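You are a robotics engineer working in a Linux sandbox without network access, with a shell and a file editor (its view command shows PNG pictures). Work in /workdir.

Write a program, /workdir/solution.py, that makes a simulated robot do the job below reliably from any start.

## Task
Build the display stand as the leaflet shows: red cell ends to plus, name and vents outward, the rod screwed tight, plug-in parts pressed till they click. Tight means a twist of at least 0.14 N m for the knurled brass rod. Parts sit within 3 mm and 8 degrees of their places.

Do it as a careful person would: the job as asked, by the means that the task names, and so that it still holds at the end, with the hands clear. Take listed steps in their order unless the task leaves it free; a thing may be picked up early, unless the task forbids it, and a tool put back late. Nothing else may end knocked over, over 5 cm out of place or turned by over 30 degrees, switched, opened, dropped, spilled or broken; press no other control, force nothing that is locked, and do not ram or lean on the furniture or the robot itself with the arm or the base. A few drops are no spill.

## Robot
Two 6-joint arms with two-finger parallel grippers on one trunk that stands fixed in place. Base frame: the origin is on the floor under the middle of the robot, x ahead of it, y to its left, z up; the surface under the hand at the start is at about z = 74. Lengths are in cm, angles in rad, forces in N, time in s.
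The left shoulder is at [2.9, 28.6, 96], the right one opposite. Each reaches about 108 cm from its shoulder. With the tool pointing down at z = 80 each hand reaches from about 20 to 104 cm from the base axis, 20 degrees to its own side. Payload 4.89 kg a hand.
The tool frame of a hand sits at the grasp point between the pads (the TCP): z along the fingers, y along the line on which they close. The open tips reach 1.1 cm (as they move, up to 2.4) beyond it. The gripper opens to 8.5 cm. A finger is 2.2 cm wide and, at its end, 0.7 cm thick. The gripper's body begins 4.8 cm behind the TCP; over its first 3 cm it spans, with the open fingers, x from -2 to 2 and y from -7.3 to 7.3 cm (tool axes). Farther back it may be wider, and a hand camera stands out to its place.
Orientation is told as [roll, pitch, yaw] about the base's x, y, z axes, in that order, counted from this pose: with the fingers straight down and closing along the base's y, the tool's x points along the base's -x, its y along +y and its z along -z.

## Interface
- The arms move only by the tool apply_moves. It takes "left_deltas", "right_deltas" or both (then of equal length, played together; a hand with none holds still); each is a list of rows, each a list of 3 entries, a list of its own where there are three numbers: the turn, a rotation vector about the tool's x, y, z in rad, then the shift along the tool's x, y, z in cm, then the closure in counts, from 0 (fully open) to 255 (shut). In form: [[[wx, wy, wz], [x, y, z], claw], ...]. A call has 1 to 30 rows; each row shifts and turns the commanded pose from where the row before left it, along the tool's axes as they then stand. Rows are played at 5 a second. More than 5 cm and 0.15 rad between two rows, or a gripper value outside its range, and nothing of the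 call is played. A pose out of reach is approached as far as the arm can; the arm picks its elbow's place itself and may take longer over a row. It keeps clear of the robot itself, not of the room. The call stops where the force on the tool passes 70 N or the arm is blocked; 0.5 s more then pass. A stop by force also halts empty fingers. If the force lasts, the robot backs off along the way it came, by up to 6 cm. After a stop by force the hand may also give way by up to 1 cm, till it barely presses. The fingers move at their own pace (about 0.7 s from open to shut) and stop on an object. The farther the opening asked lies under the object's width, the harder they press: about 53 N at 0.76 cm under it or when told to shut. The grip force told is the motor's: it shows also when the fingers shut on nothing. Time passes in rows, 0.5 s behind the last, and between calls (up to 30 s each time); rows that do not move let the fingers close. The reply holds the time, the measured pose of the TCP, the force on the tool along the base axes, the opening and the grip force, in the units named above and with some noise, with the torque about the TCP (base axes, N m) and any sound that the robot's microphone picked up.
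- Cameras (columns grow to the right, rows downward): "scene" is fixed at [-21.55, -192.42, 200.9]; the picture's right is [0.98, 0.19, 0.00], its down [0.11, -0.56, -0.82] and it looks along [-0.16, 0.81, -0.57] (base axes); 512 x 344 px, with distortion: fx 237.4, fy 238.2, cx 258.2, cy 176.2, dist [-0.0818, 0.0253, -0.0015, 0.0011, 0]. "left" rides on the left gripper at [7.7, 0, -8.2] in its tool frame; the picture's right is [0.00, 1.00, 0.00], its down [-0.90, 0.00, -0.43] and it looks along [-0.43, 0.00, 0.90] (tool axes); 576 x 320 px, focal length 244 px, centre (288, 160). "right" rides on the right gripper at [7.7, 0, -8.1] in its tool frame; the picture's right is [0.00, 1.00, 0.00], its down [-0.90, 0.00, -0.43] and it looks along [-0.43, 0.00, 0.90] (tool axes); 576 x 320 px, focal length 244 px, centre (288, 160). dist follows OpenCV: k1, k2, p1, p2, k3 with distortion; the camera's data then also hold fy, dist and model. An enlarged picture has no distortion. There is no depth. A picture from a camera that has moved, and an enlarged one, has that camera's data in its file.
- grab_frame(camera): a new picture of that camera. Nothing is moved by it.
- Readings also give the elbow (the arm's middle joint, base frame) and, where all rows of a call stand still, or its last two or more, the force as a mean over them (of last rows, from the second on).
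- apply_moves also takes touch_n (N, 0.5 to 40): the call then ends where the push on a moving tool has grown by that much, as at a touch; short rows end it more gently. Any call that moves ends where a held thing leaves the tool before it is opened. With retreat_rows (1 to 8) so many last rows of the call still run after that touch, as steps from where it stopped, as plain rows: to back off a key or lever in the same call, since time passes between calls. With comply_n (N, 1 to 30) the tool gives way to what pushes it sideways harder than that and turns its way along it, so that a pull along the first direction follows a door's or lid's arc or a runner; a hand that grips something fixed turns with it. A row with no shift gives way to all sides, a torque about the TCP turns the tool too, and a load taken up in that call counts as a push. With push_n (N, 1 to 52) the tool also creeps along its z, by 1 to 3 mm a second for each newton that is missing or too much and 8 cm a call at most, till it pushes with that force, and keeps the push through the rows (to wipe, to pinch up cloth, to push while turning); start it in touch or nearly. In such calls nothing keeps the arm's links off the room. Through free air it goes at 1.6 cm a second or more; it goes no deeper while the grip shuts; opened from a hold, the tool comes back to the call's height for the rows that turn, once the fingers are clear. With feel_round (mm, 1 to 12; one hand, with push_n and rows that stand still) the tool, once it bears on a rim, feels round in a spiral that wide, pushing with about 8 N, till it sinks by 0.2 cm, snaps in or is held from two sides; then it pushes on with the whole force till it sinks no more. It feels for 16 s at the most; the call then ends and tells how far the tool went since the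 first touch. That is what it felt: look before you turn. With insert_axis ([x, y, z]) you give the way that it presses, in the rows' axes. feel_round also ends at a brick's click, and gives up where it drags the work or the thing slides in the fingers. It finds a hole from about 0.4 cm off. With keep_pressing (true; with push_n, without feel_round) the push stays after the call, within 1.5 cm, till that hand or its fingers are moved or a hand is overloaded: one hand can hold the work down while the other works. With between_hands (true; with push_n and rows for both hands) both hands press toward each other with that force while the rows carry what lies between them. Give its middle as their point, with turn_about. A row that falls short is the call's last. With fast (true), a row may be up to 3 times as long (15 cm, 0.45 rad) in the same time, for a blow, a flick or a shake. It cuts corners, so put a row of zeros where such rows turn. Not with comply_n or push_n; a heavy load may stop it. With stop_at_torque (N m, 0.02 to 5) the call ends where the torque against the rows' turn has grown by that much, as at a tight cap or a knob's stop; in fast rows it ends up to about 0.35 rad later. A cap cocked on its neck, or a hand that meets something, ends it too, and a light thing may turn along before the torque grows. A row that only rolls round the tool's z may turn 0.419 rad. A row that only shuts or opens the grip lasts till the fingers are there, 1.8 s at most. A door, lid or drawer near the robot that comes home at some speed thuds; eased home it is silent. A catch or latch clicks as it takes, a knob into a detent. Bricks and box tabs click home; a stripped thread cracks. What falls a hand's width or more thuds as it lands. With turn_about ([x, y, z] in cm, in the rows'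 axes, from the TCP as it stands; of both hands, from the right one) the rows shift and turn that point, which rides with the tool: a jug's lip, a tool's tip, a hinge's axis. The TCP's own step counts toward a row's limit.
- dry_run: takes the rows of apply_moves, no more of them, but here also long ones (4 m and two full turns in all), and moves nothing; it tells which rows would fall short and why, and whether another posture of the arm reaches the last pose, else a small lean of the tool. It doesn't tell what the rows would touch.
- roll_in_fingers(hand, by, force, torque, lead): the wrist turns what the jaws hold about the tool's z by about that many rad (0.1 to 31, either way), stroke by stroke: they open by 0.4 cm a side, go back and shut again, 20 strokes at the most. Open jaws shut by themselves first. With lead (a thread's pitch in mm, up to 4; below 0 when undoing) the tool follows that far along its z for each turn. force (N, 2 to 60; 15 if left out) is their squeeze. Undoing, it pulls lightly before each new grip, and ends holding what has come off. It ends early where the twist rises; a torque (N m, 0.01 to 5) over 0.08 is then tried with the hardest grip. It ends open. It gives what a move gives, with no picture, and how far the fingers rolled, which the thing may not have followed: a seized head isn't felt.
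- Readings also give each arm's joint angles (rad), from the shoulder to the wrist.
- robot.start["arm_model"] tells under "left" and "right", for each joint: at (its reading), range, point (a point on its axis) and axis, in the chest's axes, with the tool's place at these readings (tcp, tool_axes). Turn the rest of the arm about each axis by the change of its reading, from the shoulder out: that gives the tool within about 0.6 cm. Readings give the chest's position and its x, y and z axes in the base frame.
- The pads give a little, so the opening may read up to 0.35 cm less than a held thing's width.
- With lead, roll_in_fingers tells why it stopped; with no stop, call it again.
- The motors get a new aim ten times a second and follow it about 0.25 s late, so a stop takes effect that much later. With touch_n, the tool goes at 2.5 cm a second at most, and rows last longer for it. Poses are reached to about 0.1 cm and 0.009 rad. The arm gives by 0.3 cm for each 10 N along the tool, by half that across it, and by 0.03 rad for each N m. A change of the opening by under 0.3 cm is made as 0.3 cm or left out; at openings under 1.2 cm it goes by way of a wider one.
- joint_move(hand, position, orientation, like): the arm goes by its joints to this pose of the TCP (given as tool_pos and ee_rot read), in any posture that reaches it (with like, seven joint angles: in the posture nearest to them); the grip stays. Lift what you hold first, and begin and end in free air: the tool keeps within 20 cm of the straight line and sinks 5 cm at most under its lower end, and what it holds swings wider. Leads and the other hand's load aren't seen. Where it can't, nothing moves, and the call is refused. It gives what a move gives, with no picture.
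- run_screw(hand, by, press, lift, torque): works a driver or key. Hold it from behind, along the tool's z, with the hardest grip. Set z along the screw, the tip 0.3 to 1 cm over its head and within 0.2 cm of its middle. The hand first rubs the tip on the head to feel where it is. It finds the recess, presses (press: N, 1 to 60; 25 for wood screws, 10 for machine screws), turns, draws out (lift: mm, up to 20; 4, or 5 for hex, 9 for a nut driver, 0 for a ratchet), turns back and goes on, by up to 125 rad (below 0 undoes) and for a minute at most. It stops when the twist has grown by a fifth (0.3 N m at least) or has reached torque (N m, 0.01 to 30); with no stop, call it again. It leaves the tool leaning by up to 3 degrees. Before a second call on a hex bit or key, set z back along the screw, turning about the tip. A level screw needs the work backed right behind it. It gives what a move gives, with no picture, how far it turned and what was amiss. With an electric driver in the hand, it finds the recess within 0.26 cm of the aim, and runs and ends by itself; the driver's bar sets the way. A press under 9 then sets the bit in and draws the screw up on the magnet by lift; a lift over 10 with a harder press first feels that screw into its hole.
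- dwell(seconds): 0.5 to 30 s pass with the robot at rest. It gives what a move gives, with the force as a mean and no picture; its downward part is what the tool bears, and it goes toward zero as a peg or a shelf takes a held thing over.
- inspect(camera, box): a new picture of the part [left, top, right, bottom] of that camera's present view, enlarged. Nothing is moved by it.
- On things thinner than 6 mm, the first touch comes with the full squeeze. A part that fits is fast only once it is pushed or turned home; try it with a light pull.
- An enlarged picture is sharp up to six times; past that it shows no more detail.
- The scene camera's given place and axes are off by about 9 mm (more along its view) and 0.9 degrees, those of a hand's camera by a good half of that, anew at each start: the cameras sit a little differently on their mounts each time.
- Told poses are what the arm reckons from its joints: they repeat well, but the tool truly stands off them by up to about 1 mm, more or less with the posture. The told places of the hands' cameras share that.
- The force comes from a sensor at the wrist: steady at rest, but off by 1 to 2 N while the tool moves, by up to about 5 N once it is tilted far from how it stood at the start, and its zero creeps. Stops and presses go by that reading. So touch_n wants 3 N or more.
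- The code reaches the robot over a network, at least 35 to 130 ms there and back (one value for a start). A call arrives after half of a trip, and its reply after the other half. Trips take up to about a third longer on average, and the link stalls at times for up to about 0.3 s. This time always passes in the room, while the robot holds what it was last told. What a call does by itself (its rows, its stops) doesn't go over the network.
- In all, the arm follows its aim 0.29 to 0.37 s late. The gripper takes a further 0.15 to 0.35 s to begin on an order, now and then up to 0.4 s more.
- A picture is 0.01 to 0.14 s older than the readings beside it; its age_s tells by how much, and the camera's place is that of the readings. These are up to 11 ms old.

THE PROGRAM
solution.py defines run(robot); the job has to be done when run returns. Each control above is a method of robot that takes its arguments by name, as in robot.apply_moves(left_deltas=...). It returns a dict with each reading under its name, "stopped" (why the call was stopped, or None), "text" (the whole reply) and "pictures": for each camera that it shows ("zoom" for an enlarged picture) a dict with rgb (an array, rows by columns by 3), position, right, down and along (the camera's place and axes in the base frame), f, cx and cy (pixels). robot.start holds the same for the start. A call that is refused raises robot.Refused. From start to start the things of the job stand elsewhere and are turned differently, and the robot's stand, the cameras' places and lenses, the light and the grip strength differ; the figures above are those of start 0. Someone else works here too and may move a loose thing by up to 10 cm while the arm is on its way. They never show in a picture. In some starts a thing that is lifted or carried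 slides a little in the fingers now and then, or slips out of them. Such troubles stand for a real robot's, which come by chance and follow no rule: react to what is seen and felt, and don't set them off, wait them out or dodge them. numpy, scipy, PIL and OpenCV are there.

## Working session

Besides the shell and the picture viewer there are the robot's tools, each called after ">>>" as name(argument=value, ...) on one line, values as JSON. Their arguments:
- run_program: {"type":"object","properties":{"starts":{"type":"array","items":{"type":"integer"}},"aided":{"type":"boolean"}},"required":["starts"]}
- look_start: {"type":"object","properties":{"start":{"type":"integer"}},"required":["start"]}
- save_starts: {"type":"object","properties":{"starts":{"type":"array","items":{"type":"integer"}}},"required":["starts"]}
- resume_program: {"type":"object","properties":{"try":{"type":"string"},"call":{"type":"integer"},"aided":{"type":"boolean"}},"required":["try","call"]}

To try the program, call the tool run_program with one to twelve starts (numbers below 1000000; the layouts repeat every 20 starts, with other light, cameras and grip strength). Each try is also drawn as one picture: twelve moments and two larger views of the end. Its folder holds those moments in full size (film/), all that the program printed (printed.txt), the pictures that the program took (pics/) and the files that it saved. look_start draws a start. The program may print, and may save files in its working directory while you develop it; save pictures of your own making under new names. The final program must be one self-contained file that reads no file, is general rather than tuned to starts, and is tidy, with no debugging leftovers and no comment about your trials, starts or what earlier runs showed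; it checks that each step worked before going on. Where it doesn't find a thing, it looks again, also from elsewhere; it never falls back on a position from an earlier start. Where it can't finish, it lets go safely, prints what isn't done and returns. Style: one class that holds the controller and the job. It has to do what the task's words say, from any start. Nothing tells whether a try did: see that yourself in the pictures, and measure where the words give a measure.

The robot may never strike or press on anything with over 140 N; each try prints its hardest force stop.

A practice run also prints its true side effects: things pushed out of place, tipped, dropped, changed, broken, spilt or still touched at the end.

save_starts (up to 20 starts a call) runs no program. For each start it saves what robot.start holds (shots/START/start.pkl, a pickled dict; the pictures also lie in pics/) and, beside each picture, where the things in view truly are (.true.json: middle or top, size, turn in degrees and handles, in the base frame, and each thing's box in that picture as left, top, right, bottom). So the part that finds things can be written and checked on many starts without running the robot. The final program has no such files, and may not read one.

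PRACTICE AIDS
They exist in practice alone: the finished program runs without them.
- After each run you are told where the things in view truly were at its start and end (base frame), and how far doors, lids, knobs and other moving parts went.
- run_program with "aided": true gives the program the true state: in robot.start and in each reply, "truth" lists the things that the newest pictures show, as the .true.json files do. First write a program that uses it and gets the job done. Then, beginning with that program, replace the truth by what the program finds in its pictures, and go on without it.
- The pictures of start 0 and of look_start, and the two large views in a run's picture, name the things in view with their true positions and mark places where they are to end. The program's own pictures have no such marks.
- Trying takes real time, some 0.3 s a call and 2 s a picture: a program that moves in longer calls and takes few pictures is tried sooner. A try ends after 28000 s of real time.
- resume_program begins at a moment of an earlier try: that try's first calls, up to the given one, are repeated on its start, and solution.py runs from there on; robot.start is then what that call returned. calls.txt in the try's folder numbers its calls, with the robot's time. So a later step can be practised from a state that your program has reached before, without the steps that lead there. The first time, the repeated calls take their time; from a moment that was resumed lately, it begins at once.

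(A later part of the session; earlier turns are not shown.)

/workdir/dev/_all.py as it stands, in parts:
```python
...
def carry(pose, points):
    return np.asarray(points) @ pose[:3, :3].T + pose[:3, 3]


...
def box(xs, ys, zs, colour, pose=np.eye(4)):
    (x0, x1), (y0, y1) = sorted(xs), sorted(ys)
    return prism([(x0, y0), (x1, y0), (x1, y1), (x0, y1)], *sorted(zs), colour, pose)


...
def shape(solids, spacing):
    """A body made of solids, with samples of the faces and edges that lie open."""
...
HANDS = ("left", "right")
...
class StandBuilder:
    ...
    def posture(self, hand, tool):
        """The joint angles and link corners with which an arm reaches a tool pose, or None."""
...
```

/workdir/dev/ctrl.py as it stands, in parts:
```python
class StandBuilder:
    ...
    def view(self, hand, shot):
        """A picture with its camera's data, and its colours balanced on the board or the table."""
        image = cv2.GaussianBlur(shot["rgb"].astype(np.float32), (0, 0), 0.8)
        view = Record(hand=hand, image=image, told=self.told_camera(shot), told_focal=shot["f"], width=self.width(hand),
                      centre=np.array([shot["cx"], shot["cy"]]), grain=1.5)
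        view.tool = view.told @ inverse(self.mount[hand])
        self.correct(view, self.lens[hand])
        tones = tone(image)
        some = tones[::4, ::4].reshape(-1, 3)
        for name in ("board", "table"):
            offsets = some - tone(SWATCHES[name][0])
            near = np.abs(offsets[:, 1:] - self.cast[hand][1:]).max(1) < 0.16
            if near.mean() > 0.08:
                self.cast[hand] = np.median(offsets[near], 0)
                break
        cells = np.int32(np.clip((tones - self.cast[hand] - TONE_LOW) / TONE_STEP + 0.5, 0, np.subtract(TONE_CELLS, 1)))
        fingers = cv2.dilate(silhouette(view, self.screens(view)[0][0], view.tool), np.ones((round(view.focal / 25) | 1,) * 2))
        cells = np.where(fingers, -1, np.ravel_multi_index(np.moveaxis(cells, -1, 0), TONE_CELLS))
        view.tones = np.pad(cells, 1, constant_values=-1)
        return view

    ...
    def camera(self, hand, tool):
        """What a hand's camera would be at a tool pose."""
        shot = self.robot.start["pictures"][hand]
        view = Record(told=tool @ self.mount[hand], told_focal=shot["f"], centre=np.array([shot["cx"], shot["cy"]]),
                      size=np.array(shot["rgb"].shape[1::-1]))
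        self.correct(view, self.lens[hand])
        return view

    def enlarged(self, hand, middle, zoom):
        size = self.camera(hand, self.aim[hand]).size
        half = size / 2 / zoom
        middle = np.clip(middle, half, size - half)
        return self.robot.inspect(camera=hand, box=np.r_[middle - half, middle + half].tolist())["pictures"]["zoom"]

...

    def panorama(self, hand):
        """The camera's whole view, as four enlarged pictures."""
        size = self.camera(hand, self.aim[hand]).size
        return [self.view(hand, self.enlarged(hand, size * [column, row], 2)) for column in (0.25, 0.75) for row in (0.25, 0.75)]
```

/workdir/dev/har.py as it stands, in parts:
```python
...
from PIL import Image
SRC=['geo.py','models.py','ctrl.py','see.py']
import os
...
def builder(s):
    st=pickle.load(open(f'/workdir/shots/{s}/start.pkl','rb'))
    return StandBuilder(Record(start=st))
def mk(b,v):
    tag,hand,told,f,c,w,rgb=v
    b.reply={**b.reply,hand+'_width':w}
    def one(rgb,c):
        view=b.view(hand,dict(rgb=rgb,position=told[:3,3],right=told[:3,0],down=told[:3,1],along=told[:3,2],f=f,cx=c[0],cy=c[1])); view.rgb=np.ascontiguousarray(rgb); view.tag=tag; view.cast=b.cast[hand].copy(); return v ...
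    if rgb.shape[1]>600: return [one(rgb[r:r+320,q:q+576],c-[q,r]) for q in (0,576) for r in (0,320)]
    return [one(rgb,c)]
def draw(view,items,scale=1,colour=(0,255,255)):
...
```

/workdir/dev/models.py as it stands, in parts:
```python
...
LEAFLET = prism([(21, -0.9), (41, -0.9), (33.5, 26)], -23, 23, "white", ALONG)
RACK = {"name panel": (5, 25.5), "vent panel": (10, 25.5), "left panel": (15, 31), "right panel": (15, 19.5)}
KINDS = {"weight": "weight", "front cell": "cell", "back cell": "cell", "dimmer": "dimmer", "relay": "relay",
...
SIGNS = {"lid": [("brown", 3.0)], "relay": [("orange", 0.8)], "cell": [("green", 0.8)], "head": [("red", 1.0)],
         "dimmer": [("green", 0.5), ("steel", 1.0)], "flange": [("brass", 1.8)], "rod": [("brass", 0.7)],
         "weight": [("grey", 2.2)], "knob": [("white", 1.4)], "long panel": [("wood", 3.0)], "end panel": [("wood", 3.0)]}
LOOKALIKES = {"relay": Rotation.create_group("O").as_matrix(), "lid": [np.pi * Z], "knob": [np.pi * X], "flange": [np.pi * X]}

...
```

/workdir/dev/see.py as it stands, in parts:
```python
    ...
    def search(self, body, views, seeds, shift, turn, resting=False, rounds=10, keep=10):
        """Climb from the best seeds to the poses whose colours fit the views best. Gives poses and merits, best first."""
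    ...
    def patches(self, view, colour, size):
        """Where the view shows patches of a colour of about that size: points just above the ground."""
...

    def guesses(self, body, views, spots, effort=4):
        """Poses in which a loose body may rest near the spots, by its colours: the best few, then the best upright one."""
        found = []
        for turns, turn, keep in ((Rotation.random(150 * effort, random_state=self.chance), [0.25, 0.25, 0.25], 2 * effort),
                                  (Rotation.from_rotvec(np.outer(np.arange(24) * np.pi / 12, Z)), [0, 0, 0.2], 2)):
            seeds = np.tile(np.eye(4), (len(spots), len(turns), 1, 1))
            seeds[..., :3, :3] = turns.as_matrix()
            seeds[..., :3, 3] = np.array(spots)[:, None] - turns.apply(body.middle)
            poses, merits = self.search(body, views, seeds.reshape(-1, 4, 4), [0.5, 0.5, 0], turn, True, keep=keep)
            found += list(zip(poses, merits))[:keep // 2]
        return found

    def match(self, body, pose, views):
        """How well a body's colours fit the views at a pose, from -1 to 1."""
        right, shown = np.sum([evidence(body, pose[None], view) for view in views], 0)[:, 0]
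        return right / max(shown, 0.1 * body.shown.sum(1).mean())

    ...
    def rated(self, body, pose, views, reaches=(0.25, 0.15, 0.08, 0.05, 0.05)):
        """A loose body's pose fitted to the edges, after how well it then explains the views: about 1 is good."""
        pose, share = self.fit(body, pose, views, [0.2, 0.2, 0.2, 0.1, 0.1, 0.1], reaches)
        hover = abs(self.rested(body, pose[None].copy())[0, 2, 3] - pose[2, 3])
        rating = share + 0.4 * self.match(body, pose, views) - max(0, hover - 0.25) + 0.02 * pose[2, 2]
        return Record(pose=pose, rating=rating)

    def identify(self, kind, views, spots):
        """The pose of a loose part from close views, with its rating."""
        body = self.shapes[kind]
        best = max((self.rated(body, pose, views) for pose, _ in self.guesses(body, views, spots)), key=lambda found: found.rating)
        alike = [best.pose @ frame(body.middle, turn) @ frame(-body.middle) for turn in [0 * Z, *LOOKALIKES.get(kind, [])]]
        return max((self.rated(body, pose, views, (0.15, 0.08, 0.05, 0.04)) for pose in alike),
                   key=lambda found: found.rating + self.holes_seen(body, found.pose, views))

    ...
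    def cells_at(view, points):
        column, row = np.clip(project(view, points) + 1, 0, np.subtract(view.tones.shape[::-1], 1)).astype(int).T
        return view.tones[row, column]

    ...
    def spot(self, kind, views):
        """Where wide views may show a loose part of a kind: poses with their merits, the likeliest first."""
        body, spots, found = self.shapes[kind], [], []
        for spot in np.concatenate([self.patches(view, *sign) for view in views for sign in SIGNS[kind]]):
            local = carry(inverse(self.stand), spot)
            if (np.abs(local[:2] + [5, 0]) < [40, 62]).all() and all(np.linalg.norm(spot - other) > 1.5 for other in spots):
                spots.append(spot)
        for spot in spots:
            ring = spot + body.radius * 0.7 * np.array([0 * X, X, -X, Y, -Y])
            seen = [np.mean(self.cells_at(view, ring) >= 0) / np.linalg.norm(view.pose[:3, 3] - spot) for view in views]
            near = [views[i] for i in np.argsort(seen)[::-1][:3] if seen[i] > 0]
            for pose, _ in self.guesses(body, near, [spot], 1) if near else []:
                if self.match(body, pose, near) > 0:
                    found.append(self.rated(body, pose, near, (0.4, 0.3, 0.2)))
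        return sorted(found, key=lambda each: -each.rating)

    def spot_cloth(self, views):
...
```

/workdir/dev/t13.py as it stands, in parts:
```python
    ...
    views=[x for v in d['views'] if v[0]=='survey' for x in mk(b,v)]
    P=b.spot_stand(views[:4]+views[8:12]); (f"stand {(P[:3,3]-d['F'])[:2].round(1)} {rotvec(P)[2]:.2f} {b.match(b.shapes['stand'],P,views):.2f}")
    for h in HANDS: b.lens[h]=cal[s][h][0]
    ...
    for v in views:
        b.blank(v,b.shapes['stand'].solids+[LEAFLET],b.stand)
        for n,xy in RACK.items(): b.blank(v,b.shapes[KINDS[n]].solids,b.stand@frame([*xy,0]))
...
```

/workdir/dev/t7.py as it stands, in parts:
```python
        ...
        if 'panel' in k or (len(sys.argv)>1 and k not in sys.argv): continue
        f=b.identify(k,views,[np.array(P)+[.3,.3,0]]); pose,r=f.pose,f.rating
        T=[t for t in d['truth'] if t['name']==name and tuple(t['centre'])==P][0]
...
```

View /workdir/pics/v.png

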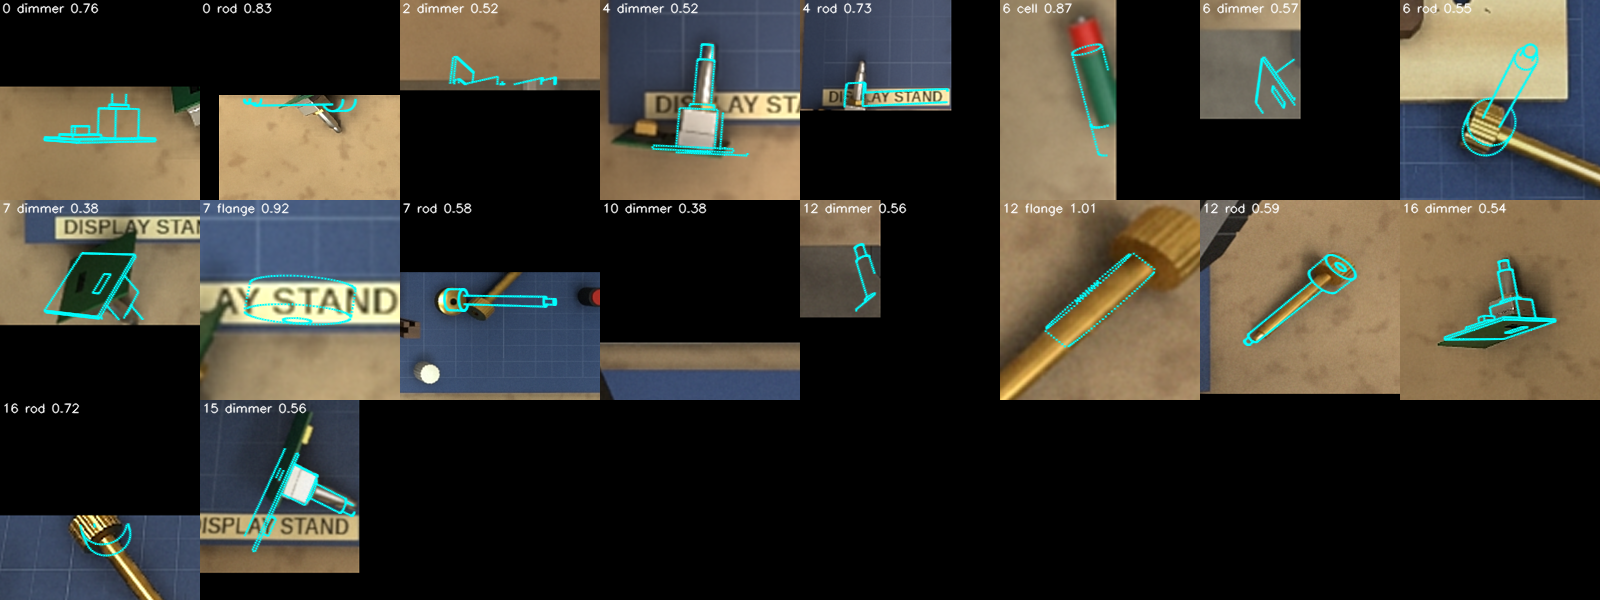

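```bash
cd /workdir/dev; python3 - <<'E'
s=open('ctrl.py').read()
a=s.index('    def panorama(')
s=s[:a]+'''    def panorama(self, hand):
        """The camera's whole view at twice its size, put together from four enlarged pictures."""
        size = self.camera(hand, self.aim[hand]).size
        return self.stitched([self.view(hand, self.enlarged(hand, size * [column, row], 2))
                              for row in (0.25, 0.75) for column in (0.25, 0.75)])

    @staticmethod
    def stitched(tiles):
        def joined(pieces):
            return np.vstack([np.hstack(pieces[:2]), np.hstack(pieces[2:])])

        view = tiles[0]
        view.image = joined([tile.image * np.float32(np.exp(view.level - tile.level)) for tile in tiles])
        view.tones = np.pad(joined([tile.tones[1:-1, 1:-1] for tile in tiles]), 1, constant_values=-1)
        return view
'''
s=s.replace("        view.tones = np.pad(cells, 1, constant_values=-1)\n","        view.tones, view.level = np.pad(cells, 1, constant_values=-1), self.cast[hand][0]\n")
open('ctrl.py','w').write(s)
s=open('har.py').read()
s=s.replace("    if rgb.shape[1]>600: return [one(rgb[r:r+320,q:q+576],c-[q,r]) for q in (0,576) for r in (0,320)]","    if rgb.shape[1]>600:\n        v=b.stitched([one(rgb[r:r+320,q:q+576],c-[q,r]) for r in (0,320) for q in (0,576)]); v.rgb=np.ascontiguousarray(rgb); return [v]")
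open('har.py','w').write(s)
s=open('models.py').read()
s=s.replace('"dimmer": [("green", 0.5), ("steel", 1.0)]','"dimmer": [("green", 0.5)]')
import re
s=re.sub(r'\[(\("\w+", [\d.]+\))\]',r'\1',s)
s=s.replace('RACK = {','LABEL = box((-13.5, -11), (26, 39), (0, 0), "wood")\nRACK = {')
open('models.py','w').write(s)
s=open('see.py').read()
s=s.replace("self.patches(view, *sign) for view in views for sign in SIGNS[kind]","self.patches(view, *SIGNS[kind]) for view in views")
s=s.replace("self.guesses(body, near, [spot], 1)","self.guesses(body, near, [spot + body.radius * 0.3 * way for way in (X, -X, Y, -Y)], 2)")
s=s.replace("right / max(shown, 0.1 * body.shown.sum(1).mean())","right / max(shown, 0.3 * body.shown.sum(1).mean())")
s=s.replace("                    found.append(self.rated(body, pose, near, (0.4, 0.3, 0.2)))\n","""                    found.append(self.rated(body, pose, near, (0.4, 0.3, 0.2)))
                    found[-1].rating *= max(np.mean(self.cells_at(view, carry(pose, body.skin)) >= 0) for view in near) ** 0.5
""")
open('see.py','w').write(s)
s=open('t13.py').read()
s=s.replace("views[:4]+views[8:12]","views[::2]").replace("+[LEAFLET]","+[LEAFLET,LABEL]")
open('t13.py','w').write(s)
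E
python3 t13.py
```

```text
0 8s lid 0.48 e5.3 w0.48 | relay none | dimmer 0.49 e1.2 w0.32 | rod 0.66 e5.3 w0.66
1 5s rod 0.42 e4.9 w0.42
2 6s dimmer 0.46 e1.3 w-1.00
3 6s 
4 6s dimmer 0.22 e3.5 w0.22 | flange 1.16 e0.2 w1.02
5 6s lid 0.67 e1.4 w0.45 | dimmer 0.46 e1.0 w-1.00 | rod 0.61 e3.6 w0.61
6 7s lid 0.79 e1.0 w0.60 | relay none | dimmer 0.46 e1.6 w-1.00 | rod 0.60 e4.5 w0.60
7 4s dimmer 0.61 e0.4 w0.37 | flange 0.59 e2.3 w-1.00 | rod 0.56 e6.8 w0.56
8 6s dimmer 0.35 e2.5 w-1.00 | rod 0.47 e59.4 w0.47
9 5s dimmer 0.26 e1.3 w-1.00 | flange 1.14 e0.0 w1.09
10 4s 
11 4s lid 0.77 e1.2 w0.48 | dimmer none
12 6s dimmer 0.40 e1.5 w0.34 | flange 0.95 e0.2 w0.92
13 3s dimmer 0.43 e1.2 w-1.00
14 4s dimmer 0.50 e3.2 w0.50 | rod 1.01 e1.4 w0.44
15 4s dimmer 0.36 e2.6 w0.31 | rod 0.63 e5.3 w0.63
16 6s lid 0.65 e2.0 w0.37 | dimmer none
17 4s dimmer 0.32 e2.3 w0.29 | rod 0.51 e0.4 w0.40
18 4s lid 0.57 e3.6 w0.57 | dimmer 0.62 e1.1 w0.15 | rod 0.36 e1.9 w0.27
19 5s lid 0.57 e0.8 w0.50 | dimmer none
```

```bash
cd /workdir/dev; python3 - <<'E'
s=open('see.py').read()
a=s.index('    def guesses('); b=s.index('    def match(')
s=s[:a]+'''    def guesses(self, kind, views, spot, doubt):
        """Poses in which a loose part may lie near a spot, going by its colours: some for each way that it can rest."""
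        body, found = self.shapes[kind], []
        spots = spot + doubt * np.array([(x, y, 0) for x in (-1, 0, 1) for y in (-1, 0, 1)])
        for up in RESTS[kind]:
            turns = Rotation.from_rotvec(np.outer(np.arange(24) * np.pi / 12, Z)) * Rotation.align_vectors(Z, up)[0]
            seeds = np.tile(np.eye(4), (len(spots), len(turns), 1, 1))
            seeds[..., :3, :3] = turns.as_matrix()
            seeds[..., :3, 3] = spots[:, None] - turns.apply(body.middle)
            tilt = min(0.25, 0.8 / body.radius)
            found += list(self.search(body, views, seeds.reshape(-1, 4, 4), [0.3 + doubt / 2] * 2 + [0], [tilt, tilt, 0.2], True, keep=4)[0][:2])
        return found

'''+s[b:]
s=s.replace("def identify(self, kind, views, spots):","def identify(self, kind, views, spot):").replace("for pose, _ in self.guesses(body, views, spots))","for pose in self.guesses(kind, views, spot, 0.15 * body.radius))")
s=s.replace("for pose, _ in self.guesses(body, near, [spot + body.radius * 0.3 * way for way in (X, -X, Y, -Y)], 2) if near else []:","for pose in self.guesses(kind, near, spot, min(1.2, 0.3 * body.radius)) if near else []:")
s=s.replace("if self.match(body, pose, near) > 0:","if self.match(body, pose, near) > -0.2:")
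open('see.py','w').write(s)
s=open('models.py').read()
s=s.replace('LOOKALIKES = ','''# The directions that may point up when a part lies loose.
RESTS = {"lid": [Z], "relay": [Z, Y], "cell": [Z], "head": [Z, X], "flange": [Z], "rod": [(1, 0, -0.1), Z], "weight": [Z],
         "dimmer": [(1, 0, -0.33), (-1, 0, -0.33), (0, -1, -0.22), (0, 1, -0.7), Z], "knob": [Z, X],
         "long panel": [Z, X], "end panel": [Z, X]}
LOOKALIKES = ''')
open('models.py','w').write(s)
s=open('t7.py').read()
s=s.replace("[np.array(P)+[.3,.3,0]]","np.array(P)+[.3,.3,0]")
open('t7.py','w').write(s)
E
python3 t13.py & python3 t7.py > t7.out; wait; cat t7.out
```

```text
0 6s relay none | rod 0.48 e5.0 w0.48
1 4s 
2 4s 
3 4s 
4 5s dimmer 0.67 e0.4 w0.28
5 4s flange 1.20 e0.2 w1.10 | rod 0.83 e0.2 w0.71
6 5s relay none | rod 0.50 e5.0 w0.50
7 3s 
8 4s dimmer 0.66 e0.9 w0.24
9 4s dimmer 0.27 e2.2 w-1.00 | rod 0.72 e5.5 w0.72
10 4s 
11 2s 
12 4s knob 0.95 e76.4 w0.95
13 3s 
14 3s dimmer 0.44 e2.8 w0.42
15 4s dimmer 0.34 e4.0 w0.34
16 4s 
17 3s 
18 3s 
19 3s 
1 weight 0.84 tilt 14 17 yaw -106 123.0
2 knob 0.82 tilt 3 0 yaw 42 123.0
7 relay 0.78 tilt 38 90 yaw -174 -174.0
15 relay 0.67 tilt 120 0 yaw -184 -178.0
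19 relay 1.06 tilt 87 0 yaw -227 -31.0
cell [1.05 1.05 1.06 1.2  1.29]
dimmer [0.71 0.77 0.8  0.96 1.04]
relay [0.67 0.78 0.97 1.17 1.3 ]
weight [0.84 0.85 0.87 1.07 1.24]
lid [1.15 1.16 1.18 1.27 1.29]
flange [0.9  0.93 1.08 1.21 1.24]
rod [0.97 0.97 0.98 1.14 1.22]
head [0.9  0.95 0.99 1.1  1.2 ]
knob [0.73 0.78 0.79 0.84 0.93]
```

```bash
cd /workdir/dev; python3 - <<'E'
s=open('see.py').read()
s=s.replace('''            tilt = min(0.25, 0.8 / body.radius)
            found += list(self.search(body, views, seeds.reshape(-1, 4, 4), [0.3 + doubt / 2] * 2 + [0], [tilt, tilt, 0.2], True, keep=4)[0][:2])
''','''            for tilt in (0, min(0.25, 0.8 / body.radius)):
                found += list(self.search(body, views, seeds.reshape(-1, 4, 4), [0.3 + doubt / 2] * 2 + [0], [tilt, tilt, 0.2], True, keep=4)[0][:2])
''')
open('see.py','w').write(s)
E
python3 t13.py & python3 t7.py > t7.out; wait; cat t7.out
```

```text
0 10s relay none | rod 0.51 e4.8 w0.51 | knob 1.17 e0.1 w1.06
1 6s rod 0.69 e0.3 w0.46
2 8s 
3 8s 
4 9s 
5 8s 
6 9s relay none | rod 0.51 e5.2 w0.51
7 5s 
8 8s dimmer 0.68 e1.6 w0.21
9 7s dimmer 0.29 e2.2 w-1.00
10 7s 
11 4s 
12 7s flange 0.96 e0.2 w0.84 | rod 1.05 e0.2 w0.95 | knob 0.93 e0.3 w0.83
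13 4s 
14 6s dimmer 0.52 e2.7 w0.47
15 6s dimmer 0.37 e1.6 w0.31
16 8s 
17 5s 
18 6s 
19 6s 
2 knob 0.84 tilt 3 0 yaw 88 123.0
cell [1.02 1.06 1.07 1.2  1.29]
dimmer [0.71 0.75 0.8  0.96 1.04]
relay [0.97 1.   1.1  1.18 1.3 ]
weight [0.85 0.87 0.88 1.07 1.24]
lid [1.15 1.16 1.18 1.27 1.29]
flange [0.9  0.93 1.08 1.21 1.24]
rod [0.96 0.97 0.98 1.13 1.22]
head [0.89 0.95 0.99 1.11 1.2 ]
knob [0.75 0.77 0.79 0.84 0.93]
```

View /workdir/pics/v.png

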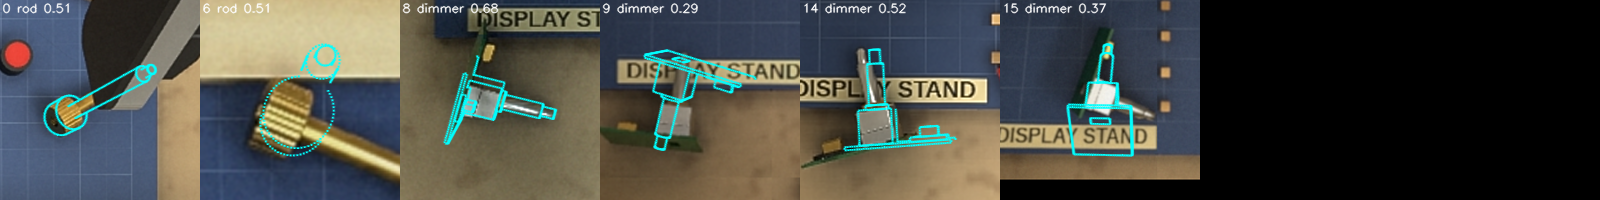

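```bash
cd /workdir/dev; python3 - <<'E'
from har import *
b=builder(0)
for h in HANDS: print(b.arms[h].limits.tolist()); print(b.posture(h,b.aim[h]).corners, b.aim[h][:3,3])
import glob
print(open(glob.glob('../runs/006_start0/printed.txt')[0]).read()[:1200])
E
cat see.py | sed -n 1,30p
```

```text
[[-2.96706, 2.96706], [-1.65806, 1.95477], [0.0, 0.0], [0.03491, 2.86234], [-1.15192, 4.76475], [-2.96706, 2.96706], [-3.05433, 3.05433]]
[[  8.54   40.7   138.42 ]
 [ 46.42   31.98  133.293]
 [ 43.57   19.61  133.293]
 [ 53.31   17.35  133.29 ]] [ 53.31  17.35 109.08]
[[-2.96706, 2.96706], [-1.65806, 1.95477], [0.0, 0.0], [0.03491, 2.86234], [-1.15192, 4.76475], [-2.96706, 2.96706], [-3.05433, 3.05433]]
[[  2.93  -41.57  138.4  ]
 [ 41.57  -38.14  132.739]
 [ 40.45  -25.49  132.739]
 [ 50.4   -24.6   132.74 ]] [ 50.4  -24.6  108.54]
arrive [-0.4 -0.2 -0.1] [-3. -3. -1.] bias [0. 0. 0.]
 fix0 [-0.2 -0.3 -0.3] [ 4.  7. -1.] bias [-0.4 -0.2 -0.1]
 fix0 [0.6 0.3 0. ] [-3. -3. -1.] bias [-0.6 -0.6 -0.4]
 fix0 [-0.3 -0.   0. ] [-2. -3. -1.] bias [ 0.  -0.3 -0.4]
 down [-0.5 -0.   0.1] [-2. -2. -1.] bias [ 0.  -0.3 -0.4]
arrive [-0.2 -0.4 -0.6] [-4.  5.  4.] bias [0. 0. 0.]
 fix1 [ 0.  -0.3  0.2] [ 7. -1. -5.] bias [-0.2 -0.4 -0.6]
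 fix1 [ 0.3 -0.3  0.4] [-2. -3.  4.] bias [-0.2 -0.7 -0.4]
 fix1 [ 0.1  0.5 -0.2] [-2. -3. -5.] bias [ 0.1 -1.   0. ]
 down [-0.2  0.8  0. ] [-2. -3. -5.] bias [ 0.1 -1.   0. ]
arrive [ 0.2 -0.2  0.1] [-3. -1.  3.] bias [0. 0. 0.]
 fix2 [-0.1 -0.2 -0.7] [-3. -1.  3.] bias [ 0.1 -0.1  0.1]
 fix2 [-0.2 -0.2 -0.3] [-3. -1.  3.] bias [ 0.1 -0.2 -0.4]
 fix2 [-0.2 -0.2 -0.3] [-3. -1.  3.] bias [ 0.  -0.4 -0.5]
 down [-0.1 -0.2  0.2] [-4.  0.  3.] bias [ 0.  -0.4 -0.5]
arrive [-0.5 -0.2 -0.4] [ 4.  2. -6.] bias [0. 0. 0.]
 fix0 [ 0.  -0.1 -0.3] [-5.  0.  5.] bias [-0.5 -0.2 -0.4]
 fix0 [ 0.2 -0.2  0.8] [5. 2. 5.] bias [-0.4 -0.3 -0.7]
 fix0 [ 0.2 -0.2 -0.3] [-4. -0. -4.] bias [-0.2 -0.5  0.1]
 down [ 0.1 -0.1 -0.3] [-3. -0. -6.] bias [-0.2 -0.5  0.1]
Traceback (most recent call last):

    # ---- Seeing

    def ground(self, points):
        """The height of the board or the table under the points."""
        local = carry(inverse(self.stand), points)
        inside = np.all([(local[..., i] > low) & (local[..., i] < high) for i, (low, high) in enumerate(BOARD)], 0)
        return self.stand[2, 3] - BOARD_THICK * ~inside

    def rested(self, body, poses):
        """The poses, lowered or raised till the body touches the ground."""
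        points = body.cloud[::1 + len(body.cloud) // 150] @ poses[:, :3, :3].transpose(0, 2, 1) + poses[:, None, :3, 3]
        poses[:, 2, 3] -= (points[..., 2] - self.ground(points)).min(1)
        return poses

    def search(self, body, views, seeds, shift, turn, resting=False, rounds=10, keep=10):
        """Climb from the best seeds to the poses whose colours fit the views best. Gives poses and merits, best first."""
        def merit(poses):
            total = sum(evidence(body, poses, view)[0] for view in views) / len(views)
            middles = poses[:, :3] @ np.r_[body.middle, 1]
            return total / body.shown.sum(1).mean() - resting * 0.1 * (middles[:, 2] - self.stand[2, 3]) / body.radius

        poses = self.rested(body, seeds) if resting else seeds
        poses = poses[np.argsort(-merit(poses))[:keep]]
        for size in 0.75 ** np.arange(rounds):
            noise = self.chance.normal(size=(len(poses), 30, 6)) * np.r_[shift, turn] * size
            noise *= self.chance.random(noise.shape) < 0.6
            noise[:, 0] = 0
            tried = np.repeat(poses, 30, 0)
            middles = tried[:, :3] @ np.r_[body.middle, 1] + noise.reshape(-1, 6)[:, :3]
```

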